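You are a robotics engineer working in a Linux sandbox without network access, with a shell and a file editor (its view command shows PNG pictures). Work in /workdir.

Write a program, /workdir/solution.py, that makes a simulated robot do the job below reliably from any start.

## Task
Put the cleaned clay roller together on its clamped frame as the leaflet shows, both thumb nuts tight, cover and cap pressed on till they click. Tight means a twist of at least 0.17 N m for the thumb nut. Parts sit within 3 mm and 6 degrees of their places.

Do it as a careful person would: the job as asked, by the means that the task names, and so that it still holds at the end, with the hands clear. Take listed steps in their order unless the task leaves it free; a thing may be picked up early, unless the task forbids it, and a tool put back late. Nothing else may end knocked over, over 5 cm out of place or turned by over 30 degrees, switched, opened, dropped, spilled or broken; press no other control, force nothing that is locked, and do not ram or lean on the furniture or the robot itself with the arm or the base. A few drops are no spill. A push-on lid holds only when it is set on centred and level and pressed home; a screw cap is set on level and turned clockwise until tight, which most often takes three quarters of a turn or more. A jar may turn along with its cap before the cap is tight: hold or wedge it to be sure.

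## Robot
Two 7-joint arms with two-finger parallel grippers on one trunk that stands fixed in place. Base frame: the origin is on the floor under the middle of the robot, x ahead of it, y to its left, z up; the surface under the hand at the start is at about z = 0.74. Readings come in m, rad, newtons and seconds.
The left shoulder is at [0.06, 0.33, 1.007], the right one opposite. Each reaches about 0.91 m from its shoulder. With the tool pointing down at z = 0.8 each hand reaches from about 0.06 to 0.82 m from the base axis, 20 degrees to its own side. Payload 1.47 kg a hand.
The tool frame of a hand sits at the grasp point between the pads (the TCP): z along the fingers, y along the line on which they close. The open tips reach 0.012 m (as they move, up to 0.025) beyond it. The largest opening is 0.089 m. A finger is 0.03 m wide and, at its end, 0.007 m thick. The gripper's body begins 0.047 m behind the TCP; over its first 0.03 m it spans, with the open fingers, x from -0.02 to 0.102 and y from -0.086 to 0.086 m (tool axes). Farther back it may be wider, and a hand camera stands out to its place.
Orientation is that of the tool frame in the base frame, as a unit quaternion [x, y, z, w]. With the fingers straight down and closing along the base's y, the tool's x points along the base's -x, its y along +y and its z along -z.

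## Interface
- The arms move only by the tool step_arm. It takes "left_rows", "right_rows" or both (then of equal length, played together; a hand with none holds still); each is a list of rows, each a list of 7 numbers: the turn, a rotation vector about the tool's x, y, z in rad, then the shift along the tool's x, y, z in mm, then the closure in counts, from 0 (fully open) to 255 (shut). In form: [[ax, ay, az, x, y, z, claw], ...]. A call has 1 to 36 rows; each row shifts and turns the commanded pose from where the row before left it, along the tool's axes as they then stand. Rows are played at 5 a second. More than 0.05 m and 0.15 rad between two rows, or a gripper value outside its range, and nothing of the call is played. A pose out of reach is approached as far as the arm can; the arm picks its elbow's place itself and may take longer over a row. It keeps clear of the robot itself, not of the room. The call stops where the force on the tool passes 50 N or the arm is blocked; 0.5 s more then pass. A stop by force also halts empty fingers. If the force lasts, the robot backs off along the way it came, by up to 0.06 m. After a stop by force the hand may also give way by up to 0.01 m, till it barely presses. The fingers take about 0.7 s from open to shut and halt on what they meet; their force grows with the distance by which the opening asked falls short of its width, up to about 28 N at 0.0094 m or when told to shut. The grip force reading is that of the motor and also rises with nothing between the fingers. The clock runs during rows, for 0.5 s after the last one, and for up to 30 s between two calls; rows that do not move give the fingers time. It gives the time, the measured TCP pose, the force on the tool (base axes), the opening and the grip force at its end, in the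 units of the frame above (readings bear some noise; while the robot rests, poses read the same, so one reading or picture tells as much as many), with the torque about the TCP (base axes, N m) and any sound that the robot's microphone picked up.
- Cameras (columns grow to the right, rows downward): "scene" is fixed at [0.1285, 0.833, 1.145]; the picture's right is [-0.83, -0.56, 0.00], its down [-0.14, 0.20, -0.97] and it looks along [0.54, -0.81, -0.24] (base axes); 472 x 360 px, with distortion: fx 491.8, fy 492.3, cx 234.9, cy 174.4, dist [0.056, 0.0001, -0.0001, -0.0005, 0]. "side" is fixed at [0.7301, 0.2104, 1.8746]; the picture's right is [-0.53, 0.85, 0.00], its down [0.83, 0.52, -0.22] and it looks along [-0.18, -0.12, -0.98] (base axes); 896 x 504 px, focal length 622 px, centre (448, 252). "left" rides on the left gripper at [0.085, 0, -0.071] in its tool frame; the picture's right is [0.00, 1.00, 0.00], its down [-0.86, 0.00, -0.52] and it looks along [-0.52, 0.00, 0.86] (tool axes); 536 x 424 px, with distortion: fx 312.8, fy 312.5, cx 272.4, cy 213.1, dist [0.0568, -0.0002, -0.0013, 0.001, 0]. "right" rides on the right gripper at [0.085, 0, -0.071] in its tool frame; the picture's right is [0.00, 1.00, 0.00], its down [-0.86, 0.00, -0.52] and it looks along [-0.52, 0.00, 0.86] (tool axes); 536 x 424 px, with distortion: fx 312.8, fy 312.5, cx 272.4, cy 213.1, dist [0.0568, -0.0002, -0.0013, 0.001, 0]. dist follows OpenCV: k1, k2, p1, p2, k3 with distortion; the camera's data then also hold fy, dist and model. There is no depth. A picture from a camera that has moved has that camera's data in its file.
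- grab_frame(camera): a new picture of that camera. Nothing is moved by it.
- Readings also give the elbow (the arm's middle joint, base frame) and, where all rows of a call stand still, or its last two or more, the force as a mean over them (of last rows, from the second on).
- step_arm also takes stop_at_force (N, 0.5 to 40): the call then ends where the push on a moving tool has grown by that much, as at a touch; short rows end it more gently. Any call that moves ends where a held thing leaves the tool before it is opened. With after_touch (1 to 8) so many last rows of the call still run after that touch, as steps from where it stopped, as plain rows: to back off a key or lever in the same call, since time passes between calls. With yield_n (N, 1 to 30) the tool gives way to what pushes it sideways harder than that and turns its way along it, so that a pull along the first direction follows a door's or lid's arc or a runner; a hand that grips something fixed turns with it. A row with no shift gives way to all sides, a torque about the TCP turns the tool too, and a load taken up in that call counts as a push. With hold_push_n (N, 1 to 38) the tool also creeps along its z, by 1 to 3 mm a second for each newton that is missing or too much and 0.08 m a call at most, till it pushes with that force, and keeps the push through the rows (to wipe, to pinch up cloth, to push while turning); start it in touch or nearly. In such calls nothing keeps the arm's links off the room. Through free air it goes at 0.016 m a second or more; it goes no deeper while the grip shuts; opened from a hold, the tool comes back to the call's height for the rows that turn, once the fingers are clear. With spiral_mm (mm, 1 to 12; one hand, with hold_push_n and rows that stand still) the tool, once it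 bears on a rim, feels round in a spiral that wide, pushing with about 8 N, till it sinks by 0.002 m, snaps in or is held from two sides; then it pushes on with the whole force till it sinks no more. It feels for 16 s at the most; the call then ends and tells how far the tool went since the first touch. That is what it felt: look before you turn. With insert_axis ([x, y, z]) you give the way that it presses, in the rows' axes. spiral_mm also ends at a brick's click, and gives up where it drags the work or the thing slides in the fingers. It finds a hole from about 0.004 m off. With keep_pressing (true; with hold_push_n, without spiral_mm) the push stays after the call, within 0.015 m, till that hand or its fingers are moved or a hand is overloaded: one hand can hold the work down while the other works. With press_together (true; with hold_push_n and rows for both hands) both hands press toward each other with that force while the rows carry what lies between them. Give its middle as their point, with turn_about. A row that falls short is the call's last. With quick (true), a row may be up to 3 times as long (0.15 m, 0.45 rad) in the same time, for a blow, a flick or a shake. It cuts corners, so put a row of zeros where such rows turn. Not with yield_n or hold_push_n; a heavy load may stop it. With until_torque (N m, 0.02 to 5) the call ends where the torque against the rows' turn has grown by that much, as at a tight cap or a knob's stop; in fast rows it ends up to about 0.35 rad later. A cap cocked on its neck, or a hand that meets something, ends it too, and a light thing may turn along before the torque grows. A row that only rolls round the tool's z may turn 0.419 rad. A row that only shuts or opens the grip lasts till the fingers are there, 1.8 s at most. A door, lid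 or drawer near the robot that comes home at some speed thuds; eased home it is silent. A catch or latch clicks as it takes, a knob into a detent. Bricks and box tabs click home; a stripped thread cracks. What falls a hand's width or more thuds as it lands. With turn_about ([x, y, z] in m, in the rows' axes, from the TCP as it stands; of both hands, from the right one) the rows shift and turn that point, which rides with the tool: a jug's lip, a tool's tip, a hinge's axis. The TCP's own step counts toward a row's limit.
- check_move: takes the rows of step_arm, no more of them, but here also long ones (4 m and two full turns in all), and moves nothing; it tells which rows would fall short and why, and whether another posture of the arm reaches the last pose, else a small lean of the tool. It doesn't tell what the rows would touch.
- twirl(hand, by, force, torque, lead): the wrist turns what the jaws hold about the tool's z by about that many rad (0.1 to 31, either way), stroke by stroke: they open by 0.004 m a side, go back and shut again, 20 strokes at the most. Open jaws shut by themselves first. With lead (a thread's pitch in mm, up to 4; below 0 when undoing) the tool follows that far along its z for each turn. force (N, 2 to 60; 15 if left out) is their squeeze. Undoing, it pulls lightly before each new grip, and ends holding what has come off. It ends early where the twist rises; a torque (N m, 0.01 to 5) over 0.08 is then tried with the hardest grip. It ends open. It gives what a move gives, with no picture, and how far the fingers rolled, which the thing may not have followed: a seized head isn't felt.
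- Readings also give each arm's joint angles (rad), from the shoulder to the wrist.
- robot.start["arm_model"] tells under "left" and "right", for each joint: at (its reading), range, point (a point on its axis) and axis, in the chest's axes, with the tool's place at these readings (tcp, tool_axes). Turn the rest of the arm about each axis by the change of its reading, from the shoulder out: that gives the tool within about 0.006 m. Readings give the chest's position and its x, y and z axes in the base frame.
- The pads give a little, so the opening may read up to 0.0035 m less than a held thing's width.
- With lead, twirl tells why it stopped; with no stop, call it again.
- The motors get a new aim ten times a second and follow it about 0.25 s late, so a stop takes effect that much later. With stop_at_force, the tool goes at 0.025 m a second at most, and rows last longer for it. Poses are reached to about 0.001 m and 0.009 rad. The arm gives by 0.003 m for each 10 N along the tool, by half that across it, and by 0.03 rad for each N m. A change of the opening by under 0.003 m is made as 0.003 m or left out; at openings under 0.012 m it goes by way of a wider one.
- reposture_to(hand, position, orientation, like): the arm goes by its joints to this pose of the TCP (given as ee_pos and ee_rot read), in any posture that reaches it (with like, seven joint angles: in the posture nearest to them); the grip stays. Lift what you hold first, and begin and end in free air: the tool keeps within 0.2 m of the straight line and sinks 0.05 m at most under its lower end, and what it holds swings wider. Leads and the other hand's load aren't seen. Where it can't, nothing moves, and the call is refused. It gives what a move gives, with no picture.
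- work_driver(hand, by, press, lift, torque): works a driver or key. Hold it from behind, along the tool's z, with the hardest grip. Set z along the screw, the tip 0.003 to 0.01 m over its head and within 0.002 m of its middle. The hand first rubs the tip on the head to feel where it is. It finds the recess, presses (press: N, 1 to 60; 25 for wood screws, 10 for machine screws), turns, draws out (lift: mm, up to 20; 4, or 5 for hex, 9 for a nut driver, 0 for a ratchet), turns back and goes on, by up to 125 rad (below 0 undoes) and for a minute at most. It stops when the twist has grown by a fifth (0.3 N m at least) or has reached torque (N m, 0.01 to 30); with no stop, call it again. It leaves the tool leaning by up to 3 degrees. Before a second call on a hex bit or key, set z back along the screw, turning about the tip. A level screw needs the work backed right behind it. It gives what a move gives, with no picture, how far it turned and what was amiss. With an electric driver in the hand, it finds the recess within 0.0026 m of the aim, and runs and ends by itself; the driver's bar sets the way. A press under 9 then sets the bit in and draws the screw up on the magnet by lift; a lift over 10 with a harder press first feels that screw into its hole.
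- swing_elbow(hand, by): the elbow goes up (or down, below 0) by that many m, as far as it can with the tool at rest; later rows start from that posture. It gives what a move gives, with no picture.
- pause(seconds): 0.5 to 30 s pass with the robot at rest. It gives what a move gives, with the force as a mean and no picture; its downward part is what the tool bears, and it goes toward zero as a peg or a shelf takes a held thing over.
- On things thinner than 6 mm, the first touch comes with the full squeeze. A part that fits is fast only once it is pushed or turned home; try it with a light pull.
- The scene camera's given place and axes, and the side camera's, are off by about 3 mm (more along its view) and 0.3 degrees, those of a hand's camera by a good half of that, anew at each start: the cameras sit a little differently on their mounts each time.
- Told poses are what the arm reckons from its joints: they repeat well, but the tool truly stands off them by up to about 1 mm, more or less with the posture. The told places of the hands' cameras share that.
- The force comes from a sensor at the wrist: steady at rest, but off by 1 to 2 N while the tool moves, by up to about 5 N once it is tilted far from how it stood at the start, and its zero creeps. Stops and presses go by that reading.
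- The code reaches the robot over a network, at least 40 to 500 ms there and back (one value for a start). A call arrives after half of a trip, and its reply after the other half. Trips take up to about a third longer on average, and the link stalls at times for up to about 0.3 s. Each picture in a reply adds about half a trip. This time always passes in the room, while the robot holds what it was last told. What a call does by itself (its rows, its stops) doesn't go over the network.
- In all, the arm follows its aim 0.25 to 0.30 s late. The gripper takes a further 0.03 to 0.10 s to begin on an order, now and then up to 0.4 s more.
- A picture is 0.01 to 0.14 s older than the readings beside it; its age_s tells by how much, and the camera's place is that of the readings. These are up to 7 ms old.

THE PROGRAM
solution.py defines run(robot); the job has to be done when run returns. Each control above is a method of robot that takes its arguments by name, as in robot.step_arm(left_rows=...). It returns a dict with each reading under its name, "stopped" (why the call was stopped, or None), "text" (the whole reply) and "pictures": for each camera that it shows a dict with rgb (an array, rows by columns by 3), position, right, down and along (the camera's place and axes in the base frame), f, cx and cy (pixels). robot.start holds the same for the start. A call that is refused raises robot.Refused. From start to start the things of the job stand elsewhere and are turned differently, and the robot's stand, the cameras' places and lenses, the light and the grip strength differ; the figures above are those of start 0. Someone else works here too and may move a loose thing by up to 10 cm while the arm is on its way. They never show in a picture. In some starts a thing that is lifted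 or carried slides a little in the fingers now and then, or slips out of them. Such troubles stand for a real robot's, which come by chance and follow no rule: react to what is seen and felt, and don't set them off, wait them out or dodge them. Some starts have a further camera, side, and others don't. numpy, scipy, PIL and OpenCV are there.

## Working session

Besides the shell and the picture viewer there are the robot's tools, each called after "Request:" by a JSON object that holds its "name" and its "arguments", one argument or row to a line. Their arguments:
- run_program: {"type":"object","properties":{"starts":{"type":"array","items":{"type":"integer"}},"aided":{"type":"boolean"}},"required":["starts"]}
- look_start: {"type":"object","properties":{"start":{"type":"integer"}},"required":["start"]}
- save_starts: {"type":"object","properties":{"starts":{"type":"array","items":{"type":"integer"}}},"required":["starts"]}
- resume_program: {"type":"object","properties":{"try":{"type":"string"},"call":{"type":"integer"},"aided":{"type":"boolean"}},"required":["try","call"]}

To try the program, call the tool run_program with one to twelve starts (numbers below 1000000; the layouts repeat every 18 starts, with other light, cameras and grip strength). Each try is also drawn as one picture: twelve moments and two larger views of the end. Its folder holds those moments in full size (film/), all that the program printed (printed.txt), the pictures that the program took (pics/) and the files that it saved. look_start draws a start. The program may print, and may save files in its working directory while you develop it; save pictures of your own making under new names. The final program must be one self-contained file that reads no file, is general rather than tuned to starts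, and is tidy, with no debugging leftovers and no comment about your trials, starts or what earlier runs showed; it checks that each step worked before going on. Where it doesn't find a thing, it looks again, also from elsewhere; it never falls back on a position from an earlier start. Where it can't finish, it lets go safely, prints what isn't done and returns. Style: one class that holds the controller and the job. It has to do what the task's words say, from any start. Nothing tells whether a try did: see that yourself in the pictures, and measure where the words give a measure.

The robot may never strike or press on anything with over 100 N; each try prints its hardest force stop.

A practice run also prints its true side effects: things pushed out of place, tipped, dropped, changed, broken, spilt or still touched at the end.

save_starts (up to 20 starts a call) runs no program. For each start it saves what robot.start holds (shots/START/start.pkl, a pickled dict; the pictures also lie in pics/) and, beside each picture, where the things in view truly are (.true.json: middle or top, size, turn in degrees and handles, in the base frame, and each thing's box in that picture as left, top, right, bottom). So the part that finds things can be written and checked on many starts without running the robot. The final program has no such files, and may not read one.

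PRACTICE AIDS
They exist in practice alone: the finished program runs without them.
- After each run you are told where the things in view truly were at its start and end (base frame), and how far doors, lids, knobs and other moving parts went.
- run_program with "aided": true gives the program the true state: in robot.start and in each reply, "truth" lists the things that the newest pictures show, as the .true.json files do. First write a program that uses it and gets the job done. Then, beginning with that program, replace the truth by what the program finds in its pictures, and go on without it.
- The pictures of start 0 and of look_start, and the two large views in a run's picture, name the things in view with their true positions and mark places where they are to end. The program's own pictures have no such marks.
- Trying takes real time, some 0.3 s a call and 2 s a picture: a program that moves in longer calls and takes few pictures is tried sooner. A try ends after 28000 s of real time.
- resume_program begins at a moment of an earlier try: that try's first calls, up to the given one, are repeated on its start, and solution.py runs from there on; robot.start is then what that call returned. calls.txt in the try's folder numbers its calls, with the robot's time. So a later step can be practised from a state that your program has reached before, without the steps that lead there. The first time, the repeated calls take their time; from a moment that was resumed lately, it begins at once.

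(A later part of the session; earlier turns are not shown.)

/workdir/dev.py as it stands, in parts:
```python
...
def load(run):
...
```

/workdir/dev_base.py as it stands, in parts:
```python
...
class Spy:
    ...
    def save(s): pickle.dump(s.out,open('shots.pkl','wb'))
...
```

Request:
{"name": "run_program", "arguments": {
  "starts": [400,401,402,403,404,405,406,407,408]
}}

```text
start 400: the program ran to its end; ended at 1899 s after 680 calls; force stops 0; side effects: none; picture: runs/023_start400/film.png
truly, at the start (base frame, m): roller bush middle [0.515, -0.002, 0.748], turned 115.0 degrees; long roller middle [0.663, 0.325, 0.83], turned -72.0 degrees; roller gear middle [0.438, -0.089, 0.748], turned -129.0 degrees; roller bush middle [0.689, 0.166, 0.748], turned -69.0 degrees; short roller middle [0.643, 0.389, 0.818], turned -72.0 degrees; roller gear middle [0.558, -0.162, 0.748], turned 87.0 degrees; spacer tube middle [0.622, 0.453, 0.815], turned -72.0 degrees; spacer tube middle [0.527, 0.423, 0.815], turned -72.0 degrees; roller side plate middle [0.696, -0.193, 0.758], turned -76.0 degrees; roller hand crank middle [0.517, -0.253, 0.761], turned -47.0 degrees; thumb nut middle [0.437, -0.15, 0.748], turned 95.0 degrees; thumb nut middle [0.509, 0.186, 0.748], turned -120.0 degrees; gear cover middle [0.422, 0.042, 0.75], turned -130.0 degrees; shaft cap middle [0.432, 0.134, 0.748], turned 120.0 degrees; roller parts board middle [0.596, 0.372, 0.76], turned -72.0 degrees
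truly, at the end (base frame, m): roller bush middle [0.608, -0.007, 0.769], turned 178.0 degrees; long roller middle [0.583, -0.007, 0.847], turned -90.0 degrees; roller gear middle [0.608, -0.006, 0.899], turned -76.0 degrees; roller bush middle [0.583, -0.007, 0.77], turned 80.0 degrees; short roller middle [0.608, -0.006, 0.835], turned 14.0 degrees; roller gear middle [0.583, -0.007, 0.899], turned 180.0 degrees; spacer tube middle [0.582, 0.102, 0.824], turned -105.0 degrees; spacer tube middle [0.608, 0.047, 0.824], turned 150.0 degrees; roller side plate middle [0.595, 0.044, 0.885], turned -90.0 degrees; roller hand crank middle [0.583, -0.034, 0.933], turned -90.0 degrees; thumb nut middle [0.582, 0.102, 0.899], turned 82.0 degrees; thumb nut middle [0.608, 0.048, 0.899], turned -40.0 degrees; gear cover middle [0.595, -0.007, 0.901], turned -89.0 degrees; shaft cap middle [0.583, -0.007, 0.93], turned 30.0 degrees; wrapped clay bar middle [0.485, -0.66, 0.749], turned -82.0 degrees; candle packet middle [0.595, -0.66, 0.749], turned -100.0 degrees
The gear needs another try: it is not where it was seen.
The cover needs another try: it has slipped out.
The cover needs another try: it has slipped out.
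The cover needs another try: it has slipped out.
The clay roller is put together.

start 401: the program ran to its end; ended at 1220 s after 430 calls; force stops 0; side effects: none; picture: runs/023_start401/film.png
truly, at the start (base frame, m): roller bush middle [0.662, 0.094, 0.748], turned -39.0 degrees; long roller middle [0.497, 0.2, 0.83], turned -96.0 degrees; roller gear middle [0.349, -0.318, 0.748], turned -117.0 degrees; roller bush middle [0.404, -0.048, 0.748], turned 64.0 degrees; short roller middle [0.504, 0.266, 0.818], turned -96.0 degrees; roller gear middle [0.367, -0.174, 0.748], turned -140.0 degrees; spacer tube middle [0.512, 0.333, 0.815], turned -96.0 degrees; spacer tube middle [0.412, 0.344, 0.815], turned -96.0 degrees; roller side plate middle [0.612, -0.251, 0.757], turned 40.0 degrees; roller hand crank middle [0.421, -0.315, 0.761], turned -94.0 degrees; thumb nut middle [0.375, -0.105, 0.748], turned 94.0 degrees; thumb nut middle [0.395, 0.12, 0.748], turned 164.0 degrees; gear cover middle [0.636, -0.045, 0.75], turned 18.0 degrees; shaft cap middle [0.664, -0.11, 0.748], turned 150.0 degrees; roller parts board middle [0.454, 0.269, 0.76], turned -96.0 degrees
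truly, at the end (base frame, m): roller bush middle [0.533, -0.057, 0.77], turned -119.0 degrees; long roller middle [0.533, -0.057, 0.847], turned 180.0 degrees; roller gear middle [0.557, -0.057, 0.899], turned -75.0 degrees; roller bush middle [0.557, -0.057, 0.77], turned -119.0 degrees; short roller middle [0.557, -0.057, 0.835], turned 15.0 degrees; roller gear middle [0.533, -0.057, 0.899], turned 180.0 degrees; spacer tube middle [0.558, -0.002, 0.824], turned -31.0 degrees; spacer tube middle [0.532, 0.052, 0.824], turned -90.0 degrees; roller side plate middle [0.545, -0.006, 0.885], turned -90.0 degrees; roller hand crank middle [0.532, -0.083, 0.933], turned -91.0 degrees; thumb nut middle [0.532, 0.052, 0.899], turned 35.0 degrees; thumb nut middle [0.558, -0.002, 0.899], turned 80.0 degrees; gear cover middle [0.545, -0.057, 0.901], turned -90.0 degrees; shaft cap middle [0.533, -0.057, 0.93], turned 90.0 degrees; wrapped clay bar middle [0.435, -0.71, 0.749], turned -82.0 degrees; candle packet middle [0.545, -0.71, 0.749], turned -100.0 degrees
The bush needs another try: it is not where it was seen.
The clay roller is put together.

start 402: the program ran to its end; ended at 1808 s after 653 calls; force stops 0; side effects: none; picture: runs/023_start402/film.png
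truly, at the start (base frame, m): roller bush middle [0.367, 0.234, 0.748], turned 164.0 degrees; long roller middle [0.556, 0.195, 0.83], turned -81.0 degrees; roller gear middle [0.297, 0.043, 0.748], turned 58.0 degrees; roller bush middle [0.574, 0.002, 0.748], turned -109.0 degrees; short roller middle [0.545, 0.261, 0.818], turned -81.0 degrees; roller gear middle [0.305, -0.14, 0.748], turned 59.0 degrees; spacer tube middle [0.534, 0.327, 0.815], turned -81.0 degrees; spacer tube middle [0.435, 0.311, 0.815], turned -81.0 degrees; roller side plate middle [0.678, -0.376, 0.746], turned -144.0 degrees; roller hand crank middle [0.447, -0.252, 0.761], turned -105.0 degrees; thumb nut middle [0.378, -0.395, 0.748], turned 1.0 degrees; thumb nut middle [0.382, -0.074, 0.748], turned 136.0 degrees; gear cover middle [0.599, -0.206, 0.75], turned -6.0 degrees; shaft cap middle [0.511, 0.102, 0.748], turned 117.0 degrees; roller parts board middle [0.496, 0.25, 0.76], turned -81.0 degrees
truly, at the end (base frame, m): roller bush middle [0.483, -0.107, 0.769], turned 77.0 degrees; long roller middle [0.483, -0.107, 0.847], turned 91.0 degrees; roller gear middle [0.508, -0.107, 0.899], turned 103.0 degrees; roller bush middle [0.508, -0.107, 0.769], turned -50.0 degrees; short roller middle [0.508, -0.107, 0.835], turned -170.0 degrees; roller gear middle [0.483, -0.107, 0.899], turned 91.0 degrees; spacer tube middle [0.482, 0.002, 0.824], turned -105.0 degrees; spacer tube middle [0.508, -0.052, 0.824], turned 164.0 degrees; roller side plate middle [0.495, -0.056, 0.885], turned -90.0 degrees; roller hand crank middle [0.483, -0.134, 0.933], turned -89.0 degrees; thumb nut middle [0.482, 0.002, 0.899], turned -156.0 degrees; thumb nut middle [0.508, -0.052, 0.899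], turned -87.0 degrees; gear cover middle [0.495, -0.107, 0.901], turned -90.0 degrees; shaft cap middle [0.483, -0.107, 0.93], turned 88.0 degrees; wrapped clay bar middle [0.385, -0.76, 0.749], turned -82.0 degrees; candle packet middle [0.495, -0.76, 0.749], turned -100.0 degrees
The short roller needs another try: it has slipped out.
The short roller needs another try: it has slipped out.
The thumb nut needs another try: it has slipped out.
The thumb nut needs another try: it is not where it was seen.
The thumb nut needs another try: it has slipped out.
The gear needs another try: it is not where it was seen.
The clay roller is put together.

start 403: the program ran to its end; ended at 2041 s after 750 calls; force stops 0; side effects: none; picture: runs/023_start403/film.png
truly, at the start (base frame, m): roller bush middle [0.557, 0.101, 0.748], turned 157.0 degrees; long roller middle [0.508, 0.167, 0.83], turned -65.0 degrees; roller gear middle [0.419, -0.354, 0.748], turned -41.0 degrees; roller bush middle [0.28, 0.129, 0.748], turned 1.0 degrees; short roller middle [0.48, 0.228, 0.818], turned -65.0 degrees; roller gear middle [0.541, -0.47, 0.748], turned 64.0 degrees; spacer tube middle [0.452, 0.289, 0.815], turned -65.0 degrees; spacer tube middle [0.361, 0.247, 0.815], turned -65.0 degrees; roller side plate middle [0.516, -0.228, 0.746], turned -177.0 degrees; roller hand crank middle [0.627, -0.016, 0.761], turned -73.0 degrees; thumb nut middle [0.379, 0.026, 0.748], turned -177.0 degrees; thumb nut middle [0.469, -0.313, 0.748], turned -9.0 degrees; gear cover middle [0.401, -0.432, 0.75], turned -88.0 degrees; shaft cap middle [0.335, -0.027, 0.748], turned 155.0 degrees; roller parts board middle [0.435, 0.205, 0.76], turned -65.0 degrees
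truly, at the end (base frame, m): roller bush middle [0.507, -0.107, 0.77], turned 30.0 degrees; long roller middle [0.483, -0.107, 0.847], turned -4.0 degrees; roller gear middle [0.508, -0.107, 0.899], turned -75.0 degrees; roller bush middle [0.483, -0.107, 0.77], turned -30.0 degrees; short roller middle [0.507, -0.107, 0.835], turned 14.0 degrees; roller gear middle [0.483, -0.107, 0.899], turned 178.0 degrees; spacer tube middle [0.482, 0.002, 0.824], turned -119.0 degrees; spacer tube middle [0.509, -0.052, 0.824], turned -46.0 degrees; roller side plate middle [0.495, -0.056, 0.885], turned -90.0 degrees; roller hand crank middle [0.482, -0.134, 0.933], turned -93.0 degrees; thumb nut middle [0.508, -0.052, 0.899], turned -93.0 degrees; thumb nut middle [0.482, 0.002, 0.899], turned 8.0 degrees; gear cover middle [0.495, -0.107, 0.901], turned -90.0 degrees; shaft cap middle [0.483, -0.107, 0.93], turned 64.0 degrees; wrapped clay bar middle [0.385, -0.76, 0.749], turned -82.0 degrees; candle packet middle [0.495, -0.76, 0.749], turned -100.0 degrees
truly, parts that move: pink mailer left inner wall turns from 90 (shut) to 0 (open) degrees: 0 at the start, 0 to 0 on the way, 0 at the end
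The bush needs another try: it is not where it was seen.
The gear needs another try: a closer look does not show it.
The gear needs another try: a closer look does not show it.
The gear needs another try: a closer look does not show it.
The gear needs another try: a closer look does not show it.
The gear needs another try: a closer look does not show it.
The gear needs another try: a closer look does not show it.
The gear needs another try: a closer look does not show it.
The gear needs another try: a closer look does not show it.
The gear needs another try: a closer look does not show it.
The clay roller is put together.

start 404: the program ran to its end; ended at 1343 s after 449 calls; force stops 0; side effects: none; picture: runs/023_start404/film.png
truly, at the start (base frame, m): roller bush middle [0.686, 0.268, 0.748], turned -144.0 degrees; long roller middle [0.537, 0.311, 0.83], turned -84.0 degrees; roller gear middle [0.488, -0.063, 0.748], turned -9.0 degrees; roller bush middle [0.509, 0.118, 0.748], turned 141.0 degrees; short roller middle [0.53, 0.377, 0.818], turned -84.0 degrees; roller gear middle [0.41, -0.12, 0.748], turned -38.0 degrees; spacer tube middle [0.523, 0.444, 0.815], turned -84.0 degrees; spacer tube middle [0.423, 0.433, 0.815], turned -84.0 degrees; roller side plate middle [0.77, -0.234, 0.752], turned 173.0 degrees; roller hand crank middle [0.552, -0.189, 0.761], turned 61.0 degrees; thumb nut middle [0.674, 0.154, 0.748], turned -2.0 degrees; thumb nut middle [0.73, 0.081, 0.748], turned -180.0 degrees; gear cover middle [0.416, 0.099, 0.75], turned 9.0 degrees; shaft cap middle [0.74, 0.179, 0.748], turned -38.0 degrees; roller parts board middle [0.481, 0.369, 0.76], turned -84.0 degrees
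truly, at the end (base frame, m): roller bush middle [0.583, 0.043, 0.77], turned 158.0 degrees; long roller middle [0.583, 0.043, 0.847], turned 177.0 degrees; roller gear middle [0.583, 0.043, 0.899], turned -3.0 degrees; roller bush middle [0.608, 0.043, 0.769], turned 29.0 degrees; short roller middle [0.608, 0.043, 0.835], turned -74.0 degrees; roller gear middle [0.608, 0.043, 0.899], turned 15.0 degrees; spacer tube middle [0.608, 0.098, 0.824], turned -45.0 degrees; spacer tube middle [0.582, 0.151, 0.824], turned -120.0 degrees; roller side plate middle [0.595, 0.094, 0.885], turned -90.0 degrees; roller hand crank middle [0.582, 0.017, 0.933], turned -93.0 degrees; thumb nut middle [0.608, 0.098, 0.899], turned -118.0 degrees; thumb nut middle [0.582, 0.152, 0.899], turned -162.0 degrees; gear cover middle [0.595, 0.043, 0.901], turned -90.0 degrees; shaft cap middle [0.583, 0.043, 0.93], turned 23.0 degrees; wrapped clay bar middle [0.485, -0.61, 0.749], turned -82.0 degrees; pink mailer left inner wall middle [0.5, -0.722, 0.741], turned to 0.0 degrees (shut 90.0, open 0.0)
truly, parts that move: pink mailer left inner wall turns from 90 (shut) to 0 (open) degrees: 0 at the start, 0 to 0 on the way, 0 at the end
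The gear needs another try: it is not where it was seen.
The clay roller is put together.

start 405: the program ran to its end; ended at 1261 s after 433 calls; force stops 0; side effects: none; picture: runs/023_start405/film.png
truly, at the start (base frame, m): roller bush middle [0.618, 0.149, 0.748], turned -142.0 degrees; long roller middle [0.461, 0.291, 0.83], turned -66.0 degrees; roller gear middle [0.338, 0.025, 0.748], turned -166.0 degrees; roller bush middle [0.485, 0.177, 0.748], turned 119.0 degrees; short roller middle [0.434, 0.352, 0.818], turned -66.0 degrees; roller gear middle [0.43, -0.121, 0.748], turned 28.0 degrees; spacer tube middle [0.407, 0.414, 0.815], turned -66.0 degrees; spacer tube middle [0.315, 0.373, 0.815], turned -66.0 degrees; roller side plate middle [0.686, -0.285, 0.746], turned 176.0 degrees; roller hand crank middle [0.325, -0.206, 0.761], turned 104.0 degrees; thumb nut middle [0.421, -0.203, 0.748], turned -118.0 degrees; thumb nut middle [0.401, 0.057, 0.748], turned 109.0 degrees; gear cover middle [0.608, 0.033, 0.75], turned 59.0 degrees; shaft cap middle [0.574, 0.235, 0.748], turned 83.0 degrees; roller parts board middle [0.389, 0.33, 0.76], turned -66.0 degrees; cheek rest middle [0.56, -0.235, 0.746], turned -90.0 degrees
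truly, at the end (base frame, m): roller bush middle [0.482, -0.007, 0.77], turned -170.0 degrees; long roller middle [0.482, -0.007, 0.847], turned -90.0 degrees; roller gear middle [0.508, -0.007, 0.899], turned -165.0 degrees; roller bush middle [0.507, -0.007, 0.769], turned -51.0 degrees; short roller middle [0.507, -0.007, 0.835], turned -75.0 degrees; roller gear middle [0.482, -0.007, 0.899], turned -180.0 degrees; spacer tube middle [0.482, 0.103, 0.824], turned -105.0 degrees; spacer tube middle [0.508, 0.048, 0.824], turned 150.0 degrees; roller side plate middle [0.495, 0.044, 0.885], turned -90.0 degrees; roller hand crank middle [0.483, -0.034, 0.933], turned -90.0 degrees; thumb nut middle [0.482, 0.102, 0.899], turned -161.0 degrees; thumb nut middle [0.508, 0.048, 0.899], turned -2.0 degrees; gear cover middle [0.495, -0.007, 0.901], turned -90.0 degrees; shaft cap middle [0.482, -0.007, 0.93], turned 38.0 degrees; wrapped clay bar middle [0.385, -0.66, 0.749], turned -82.0 degrees; candle packet middle [0.495, -0.66, 0.749], turned -100.0 degrees
The gear needs another try: it is not where it was seen.
The clay roller is put together.

start 406: the program ran to its end; ended at 1238 s after 475 calls; force stops 0; side effects: none; picture: runs/023_start406/film.png
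truly, at the start (base frame, m): roller bush middle [0.432, 0.167, 0.748], turned -138.0 degrees; long roller middle [0.696, 0.217, 0.83], turned -94.0 degrees; roller gear middle [0.569, -0.197, 0.748], turned 43.0 degrees; roller bush middle [0.745, 0.445, 0.748], turned -110.0 degrees; short roller middle [0.701, 0.284, 0.818], turned -94.0 degrees; roller gear middle [0.489, -0.122, 0.748], turned -43.0 degrees; spacer tube middle [0.707, 0.351, 0.815], turned -94.0 degrees; spacer tube middle [0.607, 0.358, 0.815], turned -94.0 degrees; roller side plate middle [0.716, -0.19, 0.755], turned 89.0 degrees; roller hand crank middle [0.537, -0.294, 0.761], turned -116.0 degrees; thumb nut middle [0.47, 0.405, 0.748], turned 46.0 degrees; thumb nut middle [0.774, 0.143, 0.748], turned 87.0 degrees; gear cover middle [0.521, -0.049, 0.75], turned 21.0 degrees; shaft cap middle [0.727, 0.028, 0.748], turned -59.0 degrees; roller parts board middle [0.651, 0.285, 0.76], turned -94.0 degrees
truly, at the end (base frame, m): roller bush middle [0.658, -0.007, 0.769], turned -139.0 degrees; long roller middle [0.632, -0.007, 0.847], turned 90.0 degrees; roller gear middle [0.658, -0.007, 0.899], turned -75.0 degrees; roller bush middle [0.632, -0.007, 0.77], turned -51.0 degrees; short roller middle [0.658, -0.007, 0.835], turned -166.0 degrees; roller gear middle [0.633, -0.006, 0.899], turned 1.0 degrees; spacer tube middle [0.658, 0.048, 0.824], turned 105.0 degrees; spacer tube middle [0.632, 0.101, 0.824], turned 150.0 degrees; roller side plate middle [0.645, 0.044, 0.885], turned -90.0 degrees; roller hand crank middle [0.633, -0.033, 0.933], turned -90.0 degrees; thumb nut middle [0.632, 0.102, 0.899], turned 168.0 degrees; thumb nut middle [0.658, 0.048, 0.899],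 turned -163.0 degrees; gear cover middle [0.645, -0.007, 0.901], turned -90.0 degrees; shaft cap middle [0.632, -0.006, 0.93], turned 1.0 degrees; wrapped clay bar middle [0.535, -0.66, 0.749], turned -82.0 degrees; pink mailer left inner wall middle [0.55, -0.772, 0.741], turned to 0.0 degrees (shut 90.0, open 0.0)
truly, parts that move: pink mailer left inner wall turns from 90 (shut) to 0 (open) degrees: 0 at the start, 0 to 0 on the way, 0 at the end
The clay roller is put together.

start 407: the program ran to its end; ended at 1363 s after 521 calls; force stops 0; side effects: none; picture: runs/023_start407/film.png
truly, at the start (base frame, m): roller bush middle [0.788, 0.182, 0.748], turned -177.0 degrees; long roller middle [0.665, 0.358, 0.83], turned -90.0 degrees; roller gear middle [0.48, -0.142, 0.748], turned -172.0 degrees; roller bush middle [0.716, 0.365, 0.748], turned 13.0 degrees; short roller middle [0.665, 0.425, 0.818], turned -90.0 degrees; roller gear middle [0.708, -0.009, 0.748], turned -82.0 degrees; spacer tube middle [0.665, 0.492, 0.815], turned -90.0 degrees; spacer tube middle [0.565, 0.492, 0.815], turned -90.0 degrees; roller side plate middle [0.698, -0.155, 0.758], turned 123.0 degrees; roller hand crank middle [0.551, -0.137, 0.761], turned -51.0 degrees; thumb nut middle [0.44, 0.323, 0.748], turned -19.0 degrees; thumb nut middle [0.51, 0.106, 0.748], turned 80.0 degrees; gear cover middle [0.449, 0.048, 0.75], turned 16.0 degrees; shaft cap middle [0.738, 0.228, 0.748], turned -165.0 degrees
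truly, at the end (base frame, m): roller bush middle [0.657, 0.093, 0.769], turned -117.0 degrees; long roller middle [0.632, 0.092, 0.847], turned 180.0 degrees; roller gear middle [0.657, 0.093, 0.899], turned -76.0 degrees; roller bush middle [0.632, 0.093, 0.769], turned -137.0 degrees; short roller middle [0.657, 0.093, 0.835], turned 13.0 degrees; roller gear middle [0.633, 0.093, 0.899], turned -90.0 degrees; spacer tube middle [0.658, 0.148, 0.824], turned -61.0 degrees; spacer tube middle [0.632, 0.202, 0.824], turned -120.0 degrees; roller side plate middle [0.645, 0.144, 0.885], turned -90.0 degrees; roller hand crank middle [0.632, 0.066, 0.933], turned -90.0 degrees; thumb nut middle [0.632, 0.202, 0.899], turned -1.0 degrees; thumb nut middle [0.658, 0.148, 0.899], turned -53.0 degrees; gear cover middle [0.645, 0.093, 0.901], turned -90.0 degrees; shaft cap middle [0.632, 0.092, 0.93], turned 149.0 degrees; wrapped clay bar middle [0.535, -0.56, 0.749], turned -82.0 degrees; pink mailer left front ear middle [0.465, -0.745, 0.741], turned to -0.0 degrees (shut 90.0, open 0.0)
truly, parts that move: pink mailer left inner wall turns from 90 (shut) to 0 (open) degrees: 0 at the start, 0 to 0 on the way, 0 at the end; pink mailer left front ear turns from 90 (shut) to 0 (open) degrees: -0 at the start, -0 to -0 on the way, -0 at the end
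The spacer tube needs another try: it has slipped out.
The thumb nut needs another try: it has slipped out.
The gear needs another try: it is not where it was seen.
The clay roller is put together.

start 408: the program ran to its end; ended at 1096 s after 401 calls; force stops 0; side effects: none; picture: runs/023_start408/film.png
truly, at the start (base frame, m): roller bush middle [0.381, 0.035, 0.748], turned -16.0 degrees; long roller middle [0.49, 0.158, 0.83], turned -83.0 degrees; roller gear middle [0.29, 0.132, 0.748], turned -62.0 degrees; roller bush middle [0.562, 0.279, 0.748], turned 88.0 degrees; short roller middle [0.482, 0.225, 0.818], turned -83.0 degrees; roller gear middle [0.471, -0.203, 0.748], turned -168.0 degrees; spacer tube middle [0.474, 0.291, 0.815], turned -83.0 degrees; spacer tube middle [0.374, 0.279, 0.815], turned -83.0 degrees; roller side plate middle [0.381, -0.124, 0.746], turned 96.0 degrees; roller hand crank middle [0.612, -0.061, 0.761], turned -121.0 degrees; thumb nut middle [0.42, 0.075, 0.748], turned -70.0 degrees; thumb nut middle [0.568, -0.191, 0.748], turned 90.0 degrees; gear cover middle [0.315, -0.256, 0.75], turned 26.0 degrees; shaft cap middle [0.314, 0.043, 0.748], turned -166.0 degrees; roller parts board middle [0.433, 0.216, 0.76], turned -83.0 degrees
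truly, at the end (base frame, m): roller bush middle [0.507, -0.107, 0.769], turned -121.0 degrees; long roller middle [0.482, -0.106, 0.847], turned -89.0 degrees; roller gear middle [0.508, -0.107, 0.899], turned -74.0 degrees; roller bush middle [0.482, -0.106, 0.77], turned 0.0 degrees; short roller middle [0.507, -0.107, 0.835], turned 103.0 degrees; roller gear middle [0.483, -0.107, 0.899], turned -89.0 degrees; spacer tube middle [0.508, -0.052, 0.824], turned -60.0 degrees; spacer tube middle [0.482, 0.003, 0.824], turned -135.0 degrees; roller side plate middle [0.495, -0.056, 0.885], turned -90.0 degrees; roller hand crank middle [0.483, -0.133, 0.933], turned -89.0 degrees; thumb nut middle [0.482, 0.002, 0.899], turned -142.0 degrees; thumb nut middle [0.508, -0.052, 0.899], turned -144.0 degrees; gear cover middle [0.495, -0.107, 0.901], turned -90.0 degrees; shaft cap middle [0.482, -0.106, 0.93], turned -150.0 degrees; wrapped clay bar middle [0.385, -0.76, 0.749], turned -82.0 degrees; candle packet middle [0.495, -0.76, 0.749], turned -100.0 degrees
The gear needs another try: it lies otherwise than planned.
The clay roller is put together.
```

View /workdir/runs/023_start403/film.png

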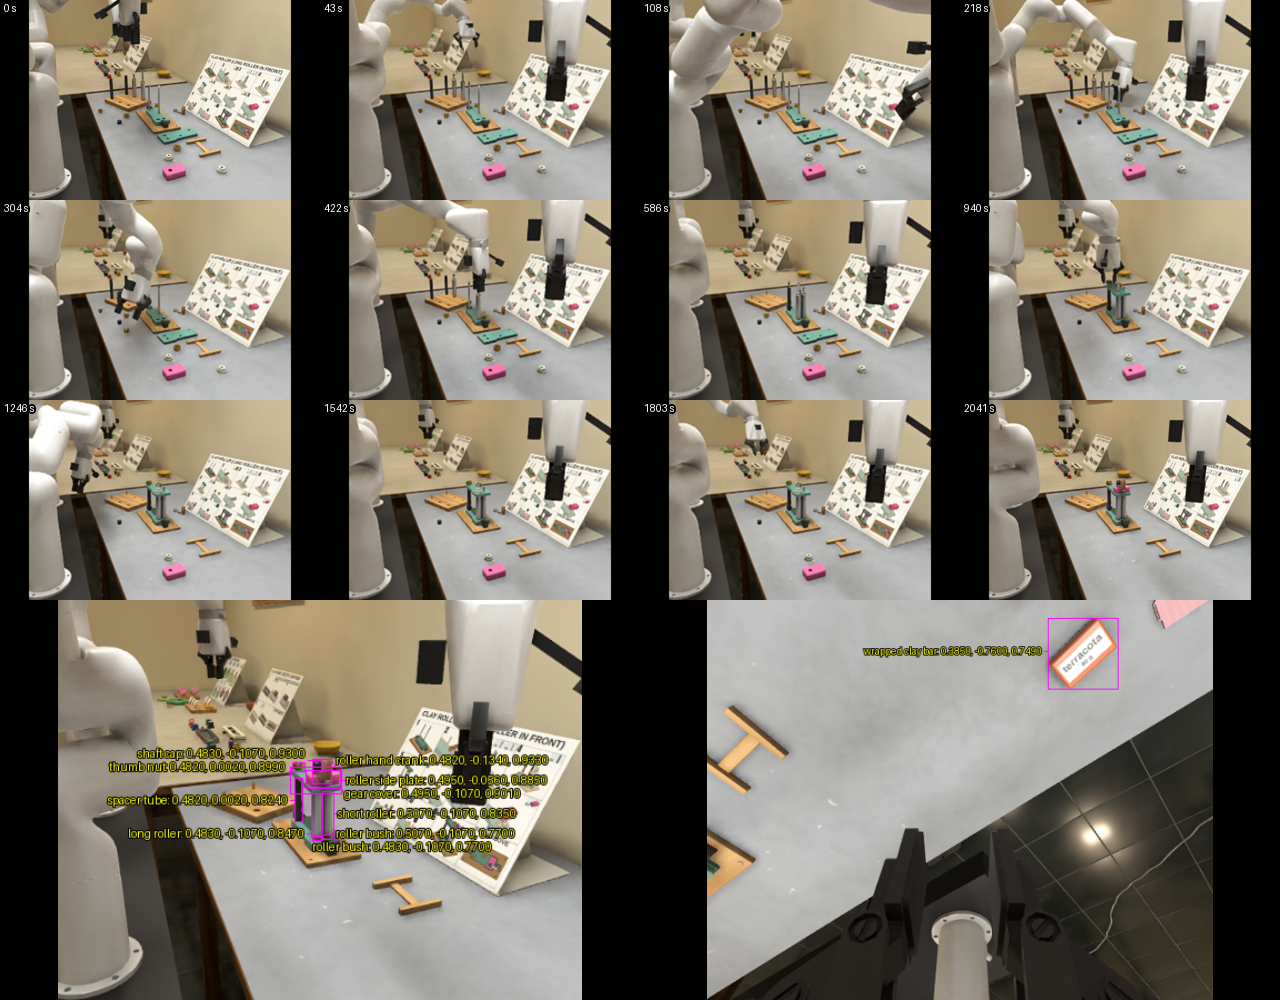

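```bash
cd /workdir && ls runs/023_start403 && ls runs/023_start403/pics | wc -l && head -5 runs/023_start403/calls.txt && grep -h "seated" runs/0[12]*/log.txt | wc -l; for r in runs/01[2-9]_* runs/020_*; do [ -f $r/log.txt ] && awk '/^===== /{c=$2} /seated/&&c==12{print FILENAME, $0}' $r/log.txt; done | sed -E 's/ +/ /g' | cut -c6-170 | tail -40
```

```text
calls.txt
film
film.png
pics
printed.txt
solution.py
296
1 0.2 s check_move
2 8.1 s step_arm
3 11.0 s step_arm
4 12.5 s step_arm
5 14.7 s reposture_to
552
015_start7/log.txt seated True [0.6 0.7 0.4] [ 51.38 -11.57 172.43] yaw -0.4 lean 1.4 ERR [-0.46 0.53 0.4 ] yaw -0.2 lean 1.4 true tilt 4 foot 169
016_start17/log.txt seated False [ 0.63 0.68 -0.41] [ 50.73 -8.42 172.41] yaw -2.9 lean 0.5 ERR [103.72 34.55 184.66] yaw -21.7 lean 0.6 true tilt 90 foot -1
016_start17/log.txt seated False [-0.05 1.14 7.52] [ 49.15 -10.97 180.16] yaw -1.9 lean 0.2 ERR [ 28.8 233.3 192.65] yaw -71.7 lean 0.2 true tilt 90 foot -1
016_start17/log.txt seated True [ 1.2 -1.76 -0.1 ] [ 49.29 -10.29 172.8 ] yaw 0.7 lean 0.8 ERR [1.96 1.96 2.04] yaw 2.0 lean 0.7 true tilt 4 foot 168
016_start4/log.txt seated True [-0.47 0.25 0.89] [ 50.2 -11.68 173.11] yaw 0.1 lean 3.3 ERR [ 0.07 0.34 -0.14] yaw -0.8 lean 3.4 true tilt 3 foot 169
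016_start5/log.txt seated False [ 0.86 0.31 -1.59] [ 47.79 -11.45 170.6 ] yaw 2.5 lean 0.5 ERR [ 195.59 -165.69 924.43] yaw 24.7 lean 0.4 true tilt 150 foot -770
017_start3/log.txt seated True [-0.27 -0.42 -0.22] [ 48.95 -14.73 171.53] yaw 1.0 lean 0.5 ERR [-0.97 0.44 -0.45] yaw -0.0 lean 0.6 true tilt 3 foot 169
018_start0/log.txt seated True [-0.71 0.76 -0.2 ] [ 49.26 -12.7 171.81] yaw 0.8 lean 0.4 ERR [-0.54 2.35 0.96] yaw -0.4 lean 0.4 true tilt 5 foot 168
018_start10/log.txt seated True [ 0.36 -0.13 0.28] [ 50.22 -12.3 172.2 ] yaw 0.4 lean 0.7 ERR [-0.67 1.86 1.22] yaw -0.7 lean 0.7 true tilt 5 foot 168
018_start117/log.txt seated True [-0.67 0.3 -0.25] [ 50.02 -11.77 171.72] yaw 0.5 lean 0.4 ERR [ 0.48 1.96 -0.27] yaw -0.4 lean 0.5 true tilt 5 foot 168
018_start119/log.txt seated True [0.46 1.52 0.23] [ 52.14 -10.98 171.66] yaw -1.8 lean 0.5 ERR [ 1.06 0.34 -0.24] yaw 0.1 lean 0.6 true tilt 2 foot 170
018_start120/log.txt seated True [-0.02 0.12 -0.28] [ 50.27 -11.38 172.1 ] yaw 0.0 lean 0.3 ERR [1.11 1.3 0.66] yaw -0.1 lean 0.4 true tilt 5 foot 168
018_start2/log.txt seated True [0.45 0.65 0. ] [ 51.15 -11.41 172.3 ] yaw -0.2 lean 0.0 ERR [1.03 1.49 1.65] yaw 0.7 lean 0.1 true tilt 5 foot 168
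019_start37/log.txt seated True [0.14 0.97 0.47] [ 51.22 -11.46 172.28] yaw -0.3 lean 0.5 ERR [1.01 1.23 1.56] yaw -0.5 lean 0.4 true tilt 5 foot 168
019_start39/log.txt seated True [ 0.54 -0.01 0.15] [ 51.18 -11.95 171.77] yaw 0.2 lean 0.5 ERR [ 0.33 -0.77 -0.16] yaw 0.1 lean 0.6 true tilt 1 foot 171
019_start40/log.txt seated True [0.94 0.12 0.2 ] [ 51.2 -11.64 171.97] yaw -0.0 lean 0.4 ERR [0.14 0.81 1.21] yaw -0.9 lean 0.4 true tilt 5 foot 168
020_start198/log.txt seated True [-0.32 -0.07 0.05] [ 48.97 -12.3 171.85] yaw 0.2 lean 0.4 no truth
020_start199/log.txt seated True [-0.14 0.76 0.04] [ 50.6 -10.84 171.52] yaw -1.8 lean 0.2 no truth
020_start200/log.txt seated True [0.32 1.35 0.14] [ 51.41 -10.84 171.97] yaw -1.2 lean 0.3 no truth
020_start201/log.txt seated True [-0.48 0.7 -0.16] [ 50.37 -11.72 171.89] yaw -1.2 lean 1.4 no truth
020_start202/log.txt seated True [-0.78 0.11 -0.3 ] [ 51.07 -12.3 170.67] yaw -0.4 lean 0.5 no truth
020_start203/log.txt seated True [-0.52 -0.43 -0.07] [ 50.46 -12.58 172.07] yaw 1.1 lean 0.4 no truth
020_start204/log.txt seated True [-0.48 0.21 0.96] [ 50.25 -12.33 172.88] yaw 0.3 lean 1.1 no truth
020_start205/log.txt seated True [-0.48 0.12 -0.38] [ 50.01 -12.45 171.47] yaw 0.6 lean 0.3 no truth
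020_start206/log.txt seated True [0.69 0.65 0.14] [ 50.81 -11.53 172.32] yaw -1.5 lean 0.2 no truth
020_start208/log.txt seated True [ 0.66 -0.22 -0.08] [ 52.17 -14.43 171.69] yaw 0.0 lean 0.3 no truth
020_start213/log.txt seated True [-0.21 0.18 -0.07] [ 50.06 -12.45 172.01] yaw -1.0 lean 0.3 no truth
```

```bash
cd /workdir && cat > t_end.py <<'E'
import pickle,glob,sys,numpy as np
for r in sorted(sum([glob.glob(f'runs/{b}_*/shots.pkl') for b in sys.argv[1:]],[])):
    P=pickle.load(open(r,'rb')); T=[p for p in P if p.get('truth')]
    if not T or T[-1]['tag']!='cap': continue
    out=[]
    for p in T:
        if p['tag']=='cap':
            out+= [(t['tilt'],t['yaw'],round(t['centre'][2]*1000,1)) for t in p['truth'] if 'crank' in t['name']]
    last=T[-1]['truth']
    print(r[5:-10],out[:1],out[-1:],[(t['name'].split()[-1],t['tilt'],round(t['centre'][2]*1000,1)) for t in last if t['tilt'] and t['centre'][2]>0.765 and 'leaf' not in t['name'] and 'crank' not in t['name']])
print([t for t in last if 'crank' in t['name']])
E
python3 t_end.py 012 013 014 015 016 017 018 019 2>&1 | cut -c1-260
```

```text
015_start7 [(4, -90.0, 933.0)] [(0, -92.0, 933.0)] []
016_start17 [(4, -91.0, 932.0)] [(1, -90.0, 933.0)] []
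016_start4 [(3, -89.0, 933.0)] [(1, -90.0, 933.0)] []
017_start3 [(3, -89.0, 933.0)] [(0, -89.0, 933.0)] []
018_start0 [(5, -89.0, 932.0)] [(0, -90.0, 933.0)] []
018_start10 [(0, -116.0, 761.0)] [(0, -89.0, 933.0)] []
018_start117 [(5, -89.0, 933.0)] [(0, -89.0, 933.0)] []
Traceback (most recent call last):
  File "/workdir/t_end.py", line 10, in <module>
    print(r[5:-10],out[:1],out[-1:],[(t['name'].split()[-1],t['tilt'],round(t['centre'][2]*1000,1)) for t in last if t['tilt'] and t['centre'][2]>0.765 and 'leaf' not in t['name'] and 'crank' not in t['name']])
                                                                                                                     ~^^^^^^^^
KeyError: 'tilt'
```

```bash
cd /workdir && sed -i "s/if t\['tilt'\] and/if t.get('tilt') and/" t_end.py && python3 t_end.py 018 019 2>&1 | cut -c1-400; cd runs/023_start403; awk '$2>1150 && $2<1850' calls.txt | grep grab | awk '{printf "%s:%d ",$1,$2}'; ls pics | sed -n '1,3p;$p'
```

```text
018_start0 [(5, -89.0, 932.0)] [(0, -90.0, 933.0)] []
018_start10 [(0, -116.0, 761.0)] [(0, -89.0, 933.0)] []
018_start117 [(5, -89.0, 933.0)] [(0, -89.0, 933.0)] []
018_start119 [(2, -92.0, 933.0)] [(1, -93.0, 933.0)] []
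018_start120 [(5, -90.0, 933.0)] [(1, -91.0, 933.0)] []
018_start2 [(5, -91.0, 932.0)] [(0, -92.0, 933.0)] []
019_start37 [(5, -90.0, 932.0)] [(1, -91.0, 933.0)] []
019_start39 [(1, -90.0, 933.0)] [(0, -89.0, 933.0)] []
019_start40 [(5, -89.0, 932.0)] [(0, -90.0, 933.0)] []
[{'name': 'roller hand crank', 'centre': [0.584, -0.033, 0.933], 'size': [0.073, 0.019, 0.043], 'yaw': -90.0, 'tilt': 0, 'foot_top_z': [0.911, 0.955]}]
376:1152 380:1162 383:1167 389:1196 395:1219 399:1231 402:1235 408:1263 414:1286 418:1296 421:1301 427:1330 430:1335 436:1363 440:1375 457:1398 462:1425 465:1430 492:1460 510:1487 513:1495 519:1522 522:1527 550:1559 554:1570 558:1580 564:1606 570:1630 574:1641 591:1664 596:1691 599:1696 602:1706 605:1716 611:1746 615:1757 618:1761 624:1791 627:1795 630:1803 633:1813 638:1830 641:1836 644:1842 647:1847 000_left.json
000_left.png
000_right.json
805_right.png
```

```bash
cd /workdir/runs/023_start403; ls pics/*.png | sed 's/pics\///; s/.png//' | tr '\n' ' ' | cut -c1-2000; cat pics/805_right.json | head -c 600; echo; sed -n '352,380p' calls.txt | tr '\n' ';'
```

```text
000_left 000_right 000_scene 000_side 018_left 021_left 025_left 028_left 032_left 039_right 042_right 046_right 049_right 053_right 061_left 065_left 070_left 074_left 079_left 082_left 087_left 089_left 097_left 104_left 119_right 123_right 127_right 134_left 136_left 141_left 145_left 153_left 157_left 160_left 164_left 168_left 176_left 180_left 182_left 188_left 192_left 198_left 205_right 208_right 213_right 217_right 224_right 230_left 232_left 244_left 248_left 255_left 259_left 261_left 269_left 274_left 281_left 288_right 290_right 301_right 306_right 311_right 315_right 317_right 324_right 330_right 344_right 349_right 351_right 357_right 361_right 374_right 378_right 380_right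 386_right 391_right 399_right 403_right 407_right 410_right 417_left 423_right 427_right 430_right 437_left 443_right 447_right 450_right 457_left 463_right 467_right 470_right 477_left 480_left 486_right 490_right 508_right 513_left 516_left 544_right 562_right 565_right 571_left 574_left 603_right 607_right 611_right 617_left 624_right 628_right 645_right 650_left 653_left 656_left 660_left 666_right 670_right 673_right 679_left 682_left 686_left 689_left 694_right 697_right 700_right 703_right 707_right 710_right 714_right 716_right 720_right 725_right 733_right 737_right 739_right 744_right 748_right 755_right 759_right 761_right 766_right 770_right 778_right 782_right 784_right 792_right 796_right 805_right 
{"position": [0.5674, -0.1058, 1.0624], "right": [-0.003, -1.0, -0.0011], "down": [-0.8679, 0.002, 0.4967], "along": [-0.4967, 0.0024, -0.8679], "f": 312.8, "cx": 272.4, "cy": 213.1, "fy": 312.5, "dist": [0.0568, -0.0002, -0.0013, 0.001, 0], "model": "radial", "age_s": 0.071}
352 1073.5 s step_arm;353 1073.6 s grab_frame;354 1074.2 s check_move;355 1082.1 s step_arm;356 1084.2 s step_arm;357 1084.4 s grab_frame;358 1084.7 s check_move;359 1092.7 s step_arm;360 1094.4 s step_arm;361 1094.6 s grab_frame;362 1094.9 s check_move;363 1098.9 s step_arm;364 1099.0 s grab_frame;365 1112.7 s check_move;366 1120.2 s step_arm;367 1122.1 s reposture_to;368 1122.3 s check_move;369 1129.2 s step_arm;370 1129.4 s grab_frame;371 1131.8 s check_move;372 1138.8 s step_arm;373 1139.0 s check_move;374 1147.1 s step_arm;375 1152.4 s step_arm;376 1152.6 s grab_frame;377 1152.9 s check_move;378 1160.8 s step_arm;379 1162.5 s step_arm;380 1162.7 s grab_frame;
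```

```bash
cd /workdir && cat > /tmp/mon.py <<'E'
import sys,glob
from PIL import Image,ImageDraw
run=sys.argv[1]; lo,hi=int(sys.argv[2]),int(sys.argv[3]); W=int(sys.argv[4]) if len(sys.argv)>4 else 6; s=1500//W
fs=[f for f in sorted(glob.glob(f'/workdir/runs/{run}/pics/*.png')) if lo<=int(f.split('/')[-1].split('_')[0])<=hi]
h=int(s*424/536); im=Image.new('RGB',(s*W,h*((len(fs)+W-1)//W)))
for k,f in enumerate(fs):
    t=Image.open(f).convert('RGB').resize((s,h)); ImageDraw.Draw(t).text((3,3),f.split('/')[-1][:-4],fill=(255,255,0)); im.paste(t,(k%W*s,k//W*h))
im.save('/tmp/mon.png')
E
python3 /tmp/mon.py 023_start403 374 516 6
```

```text
(no output)
```

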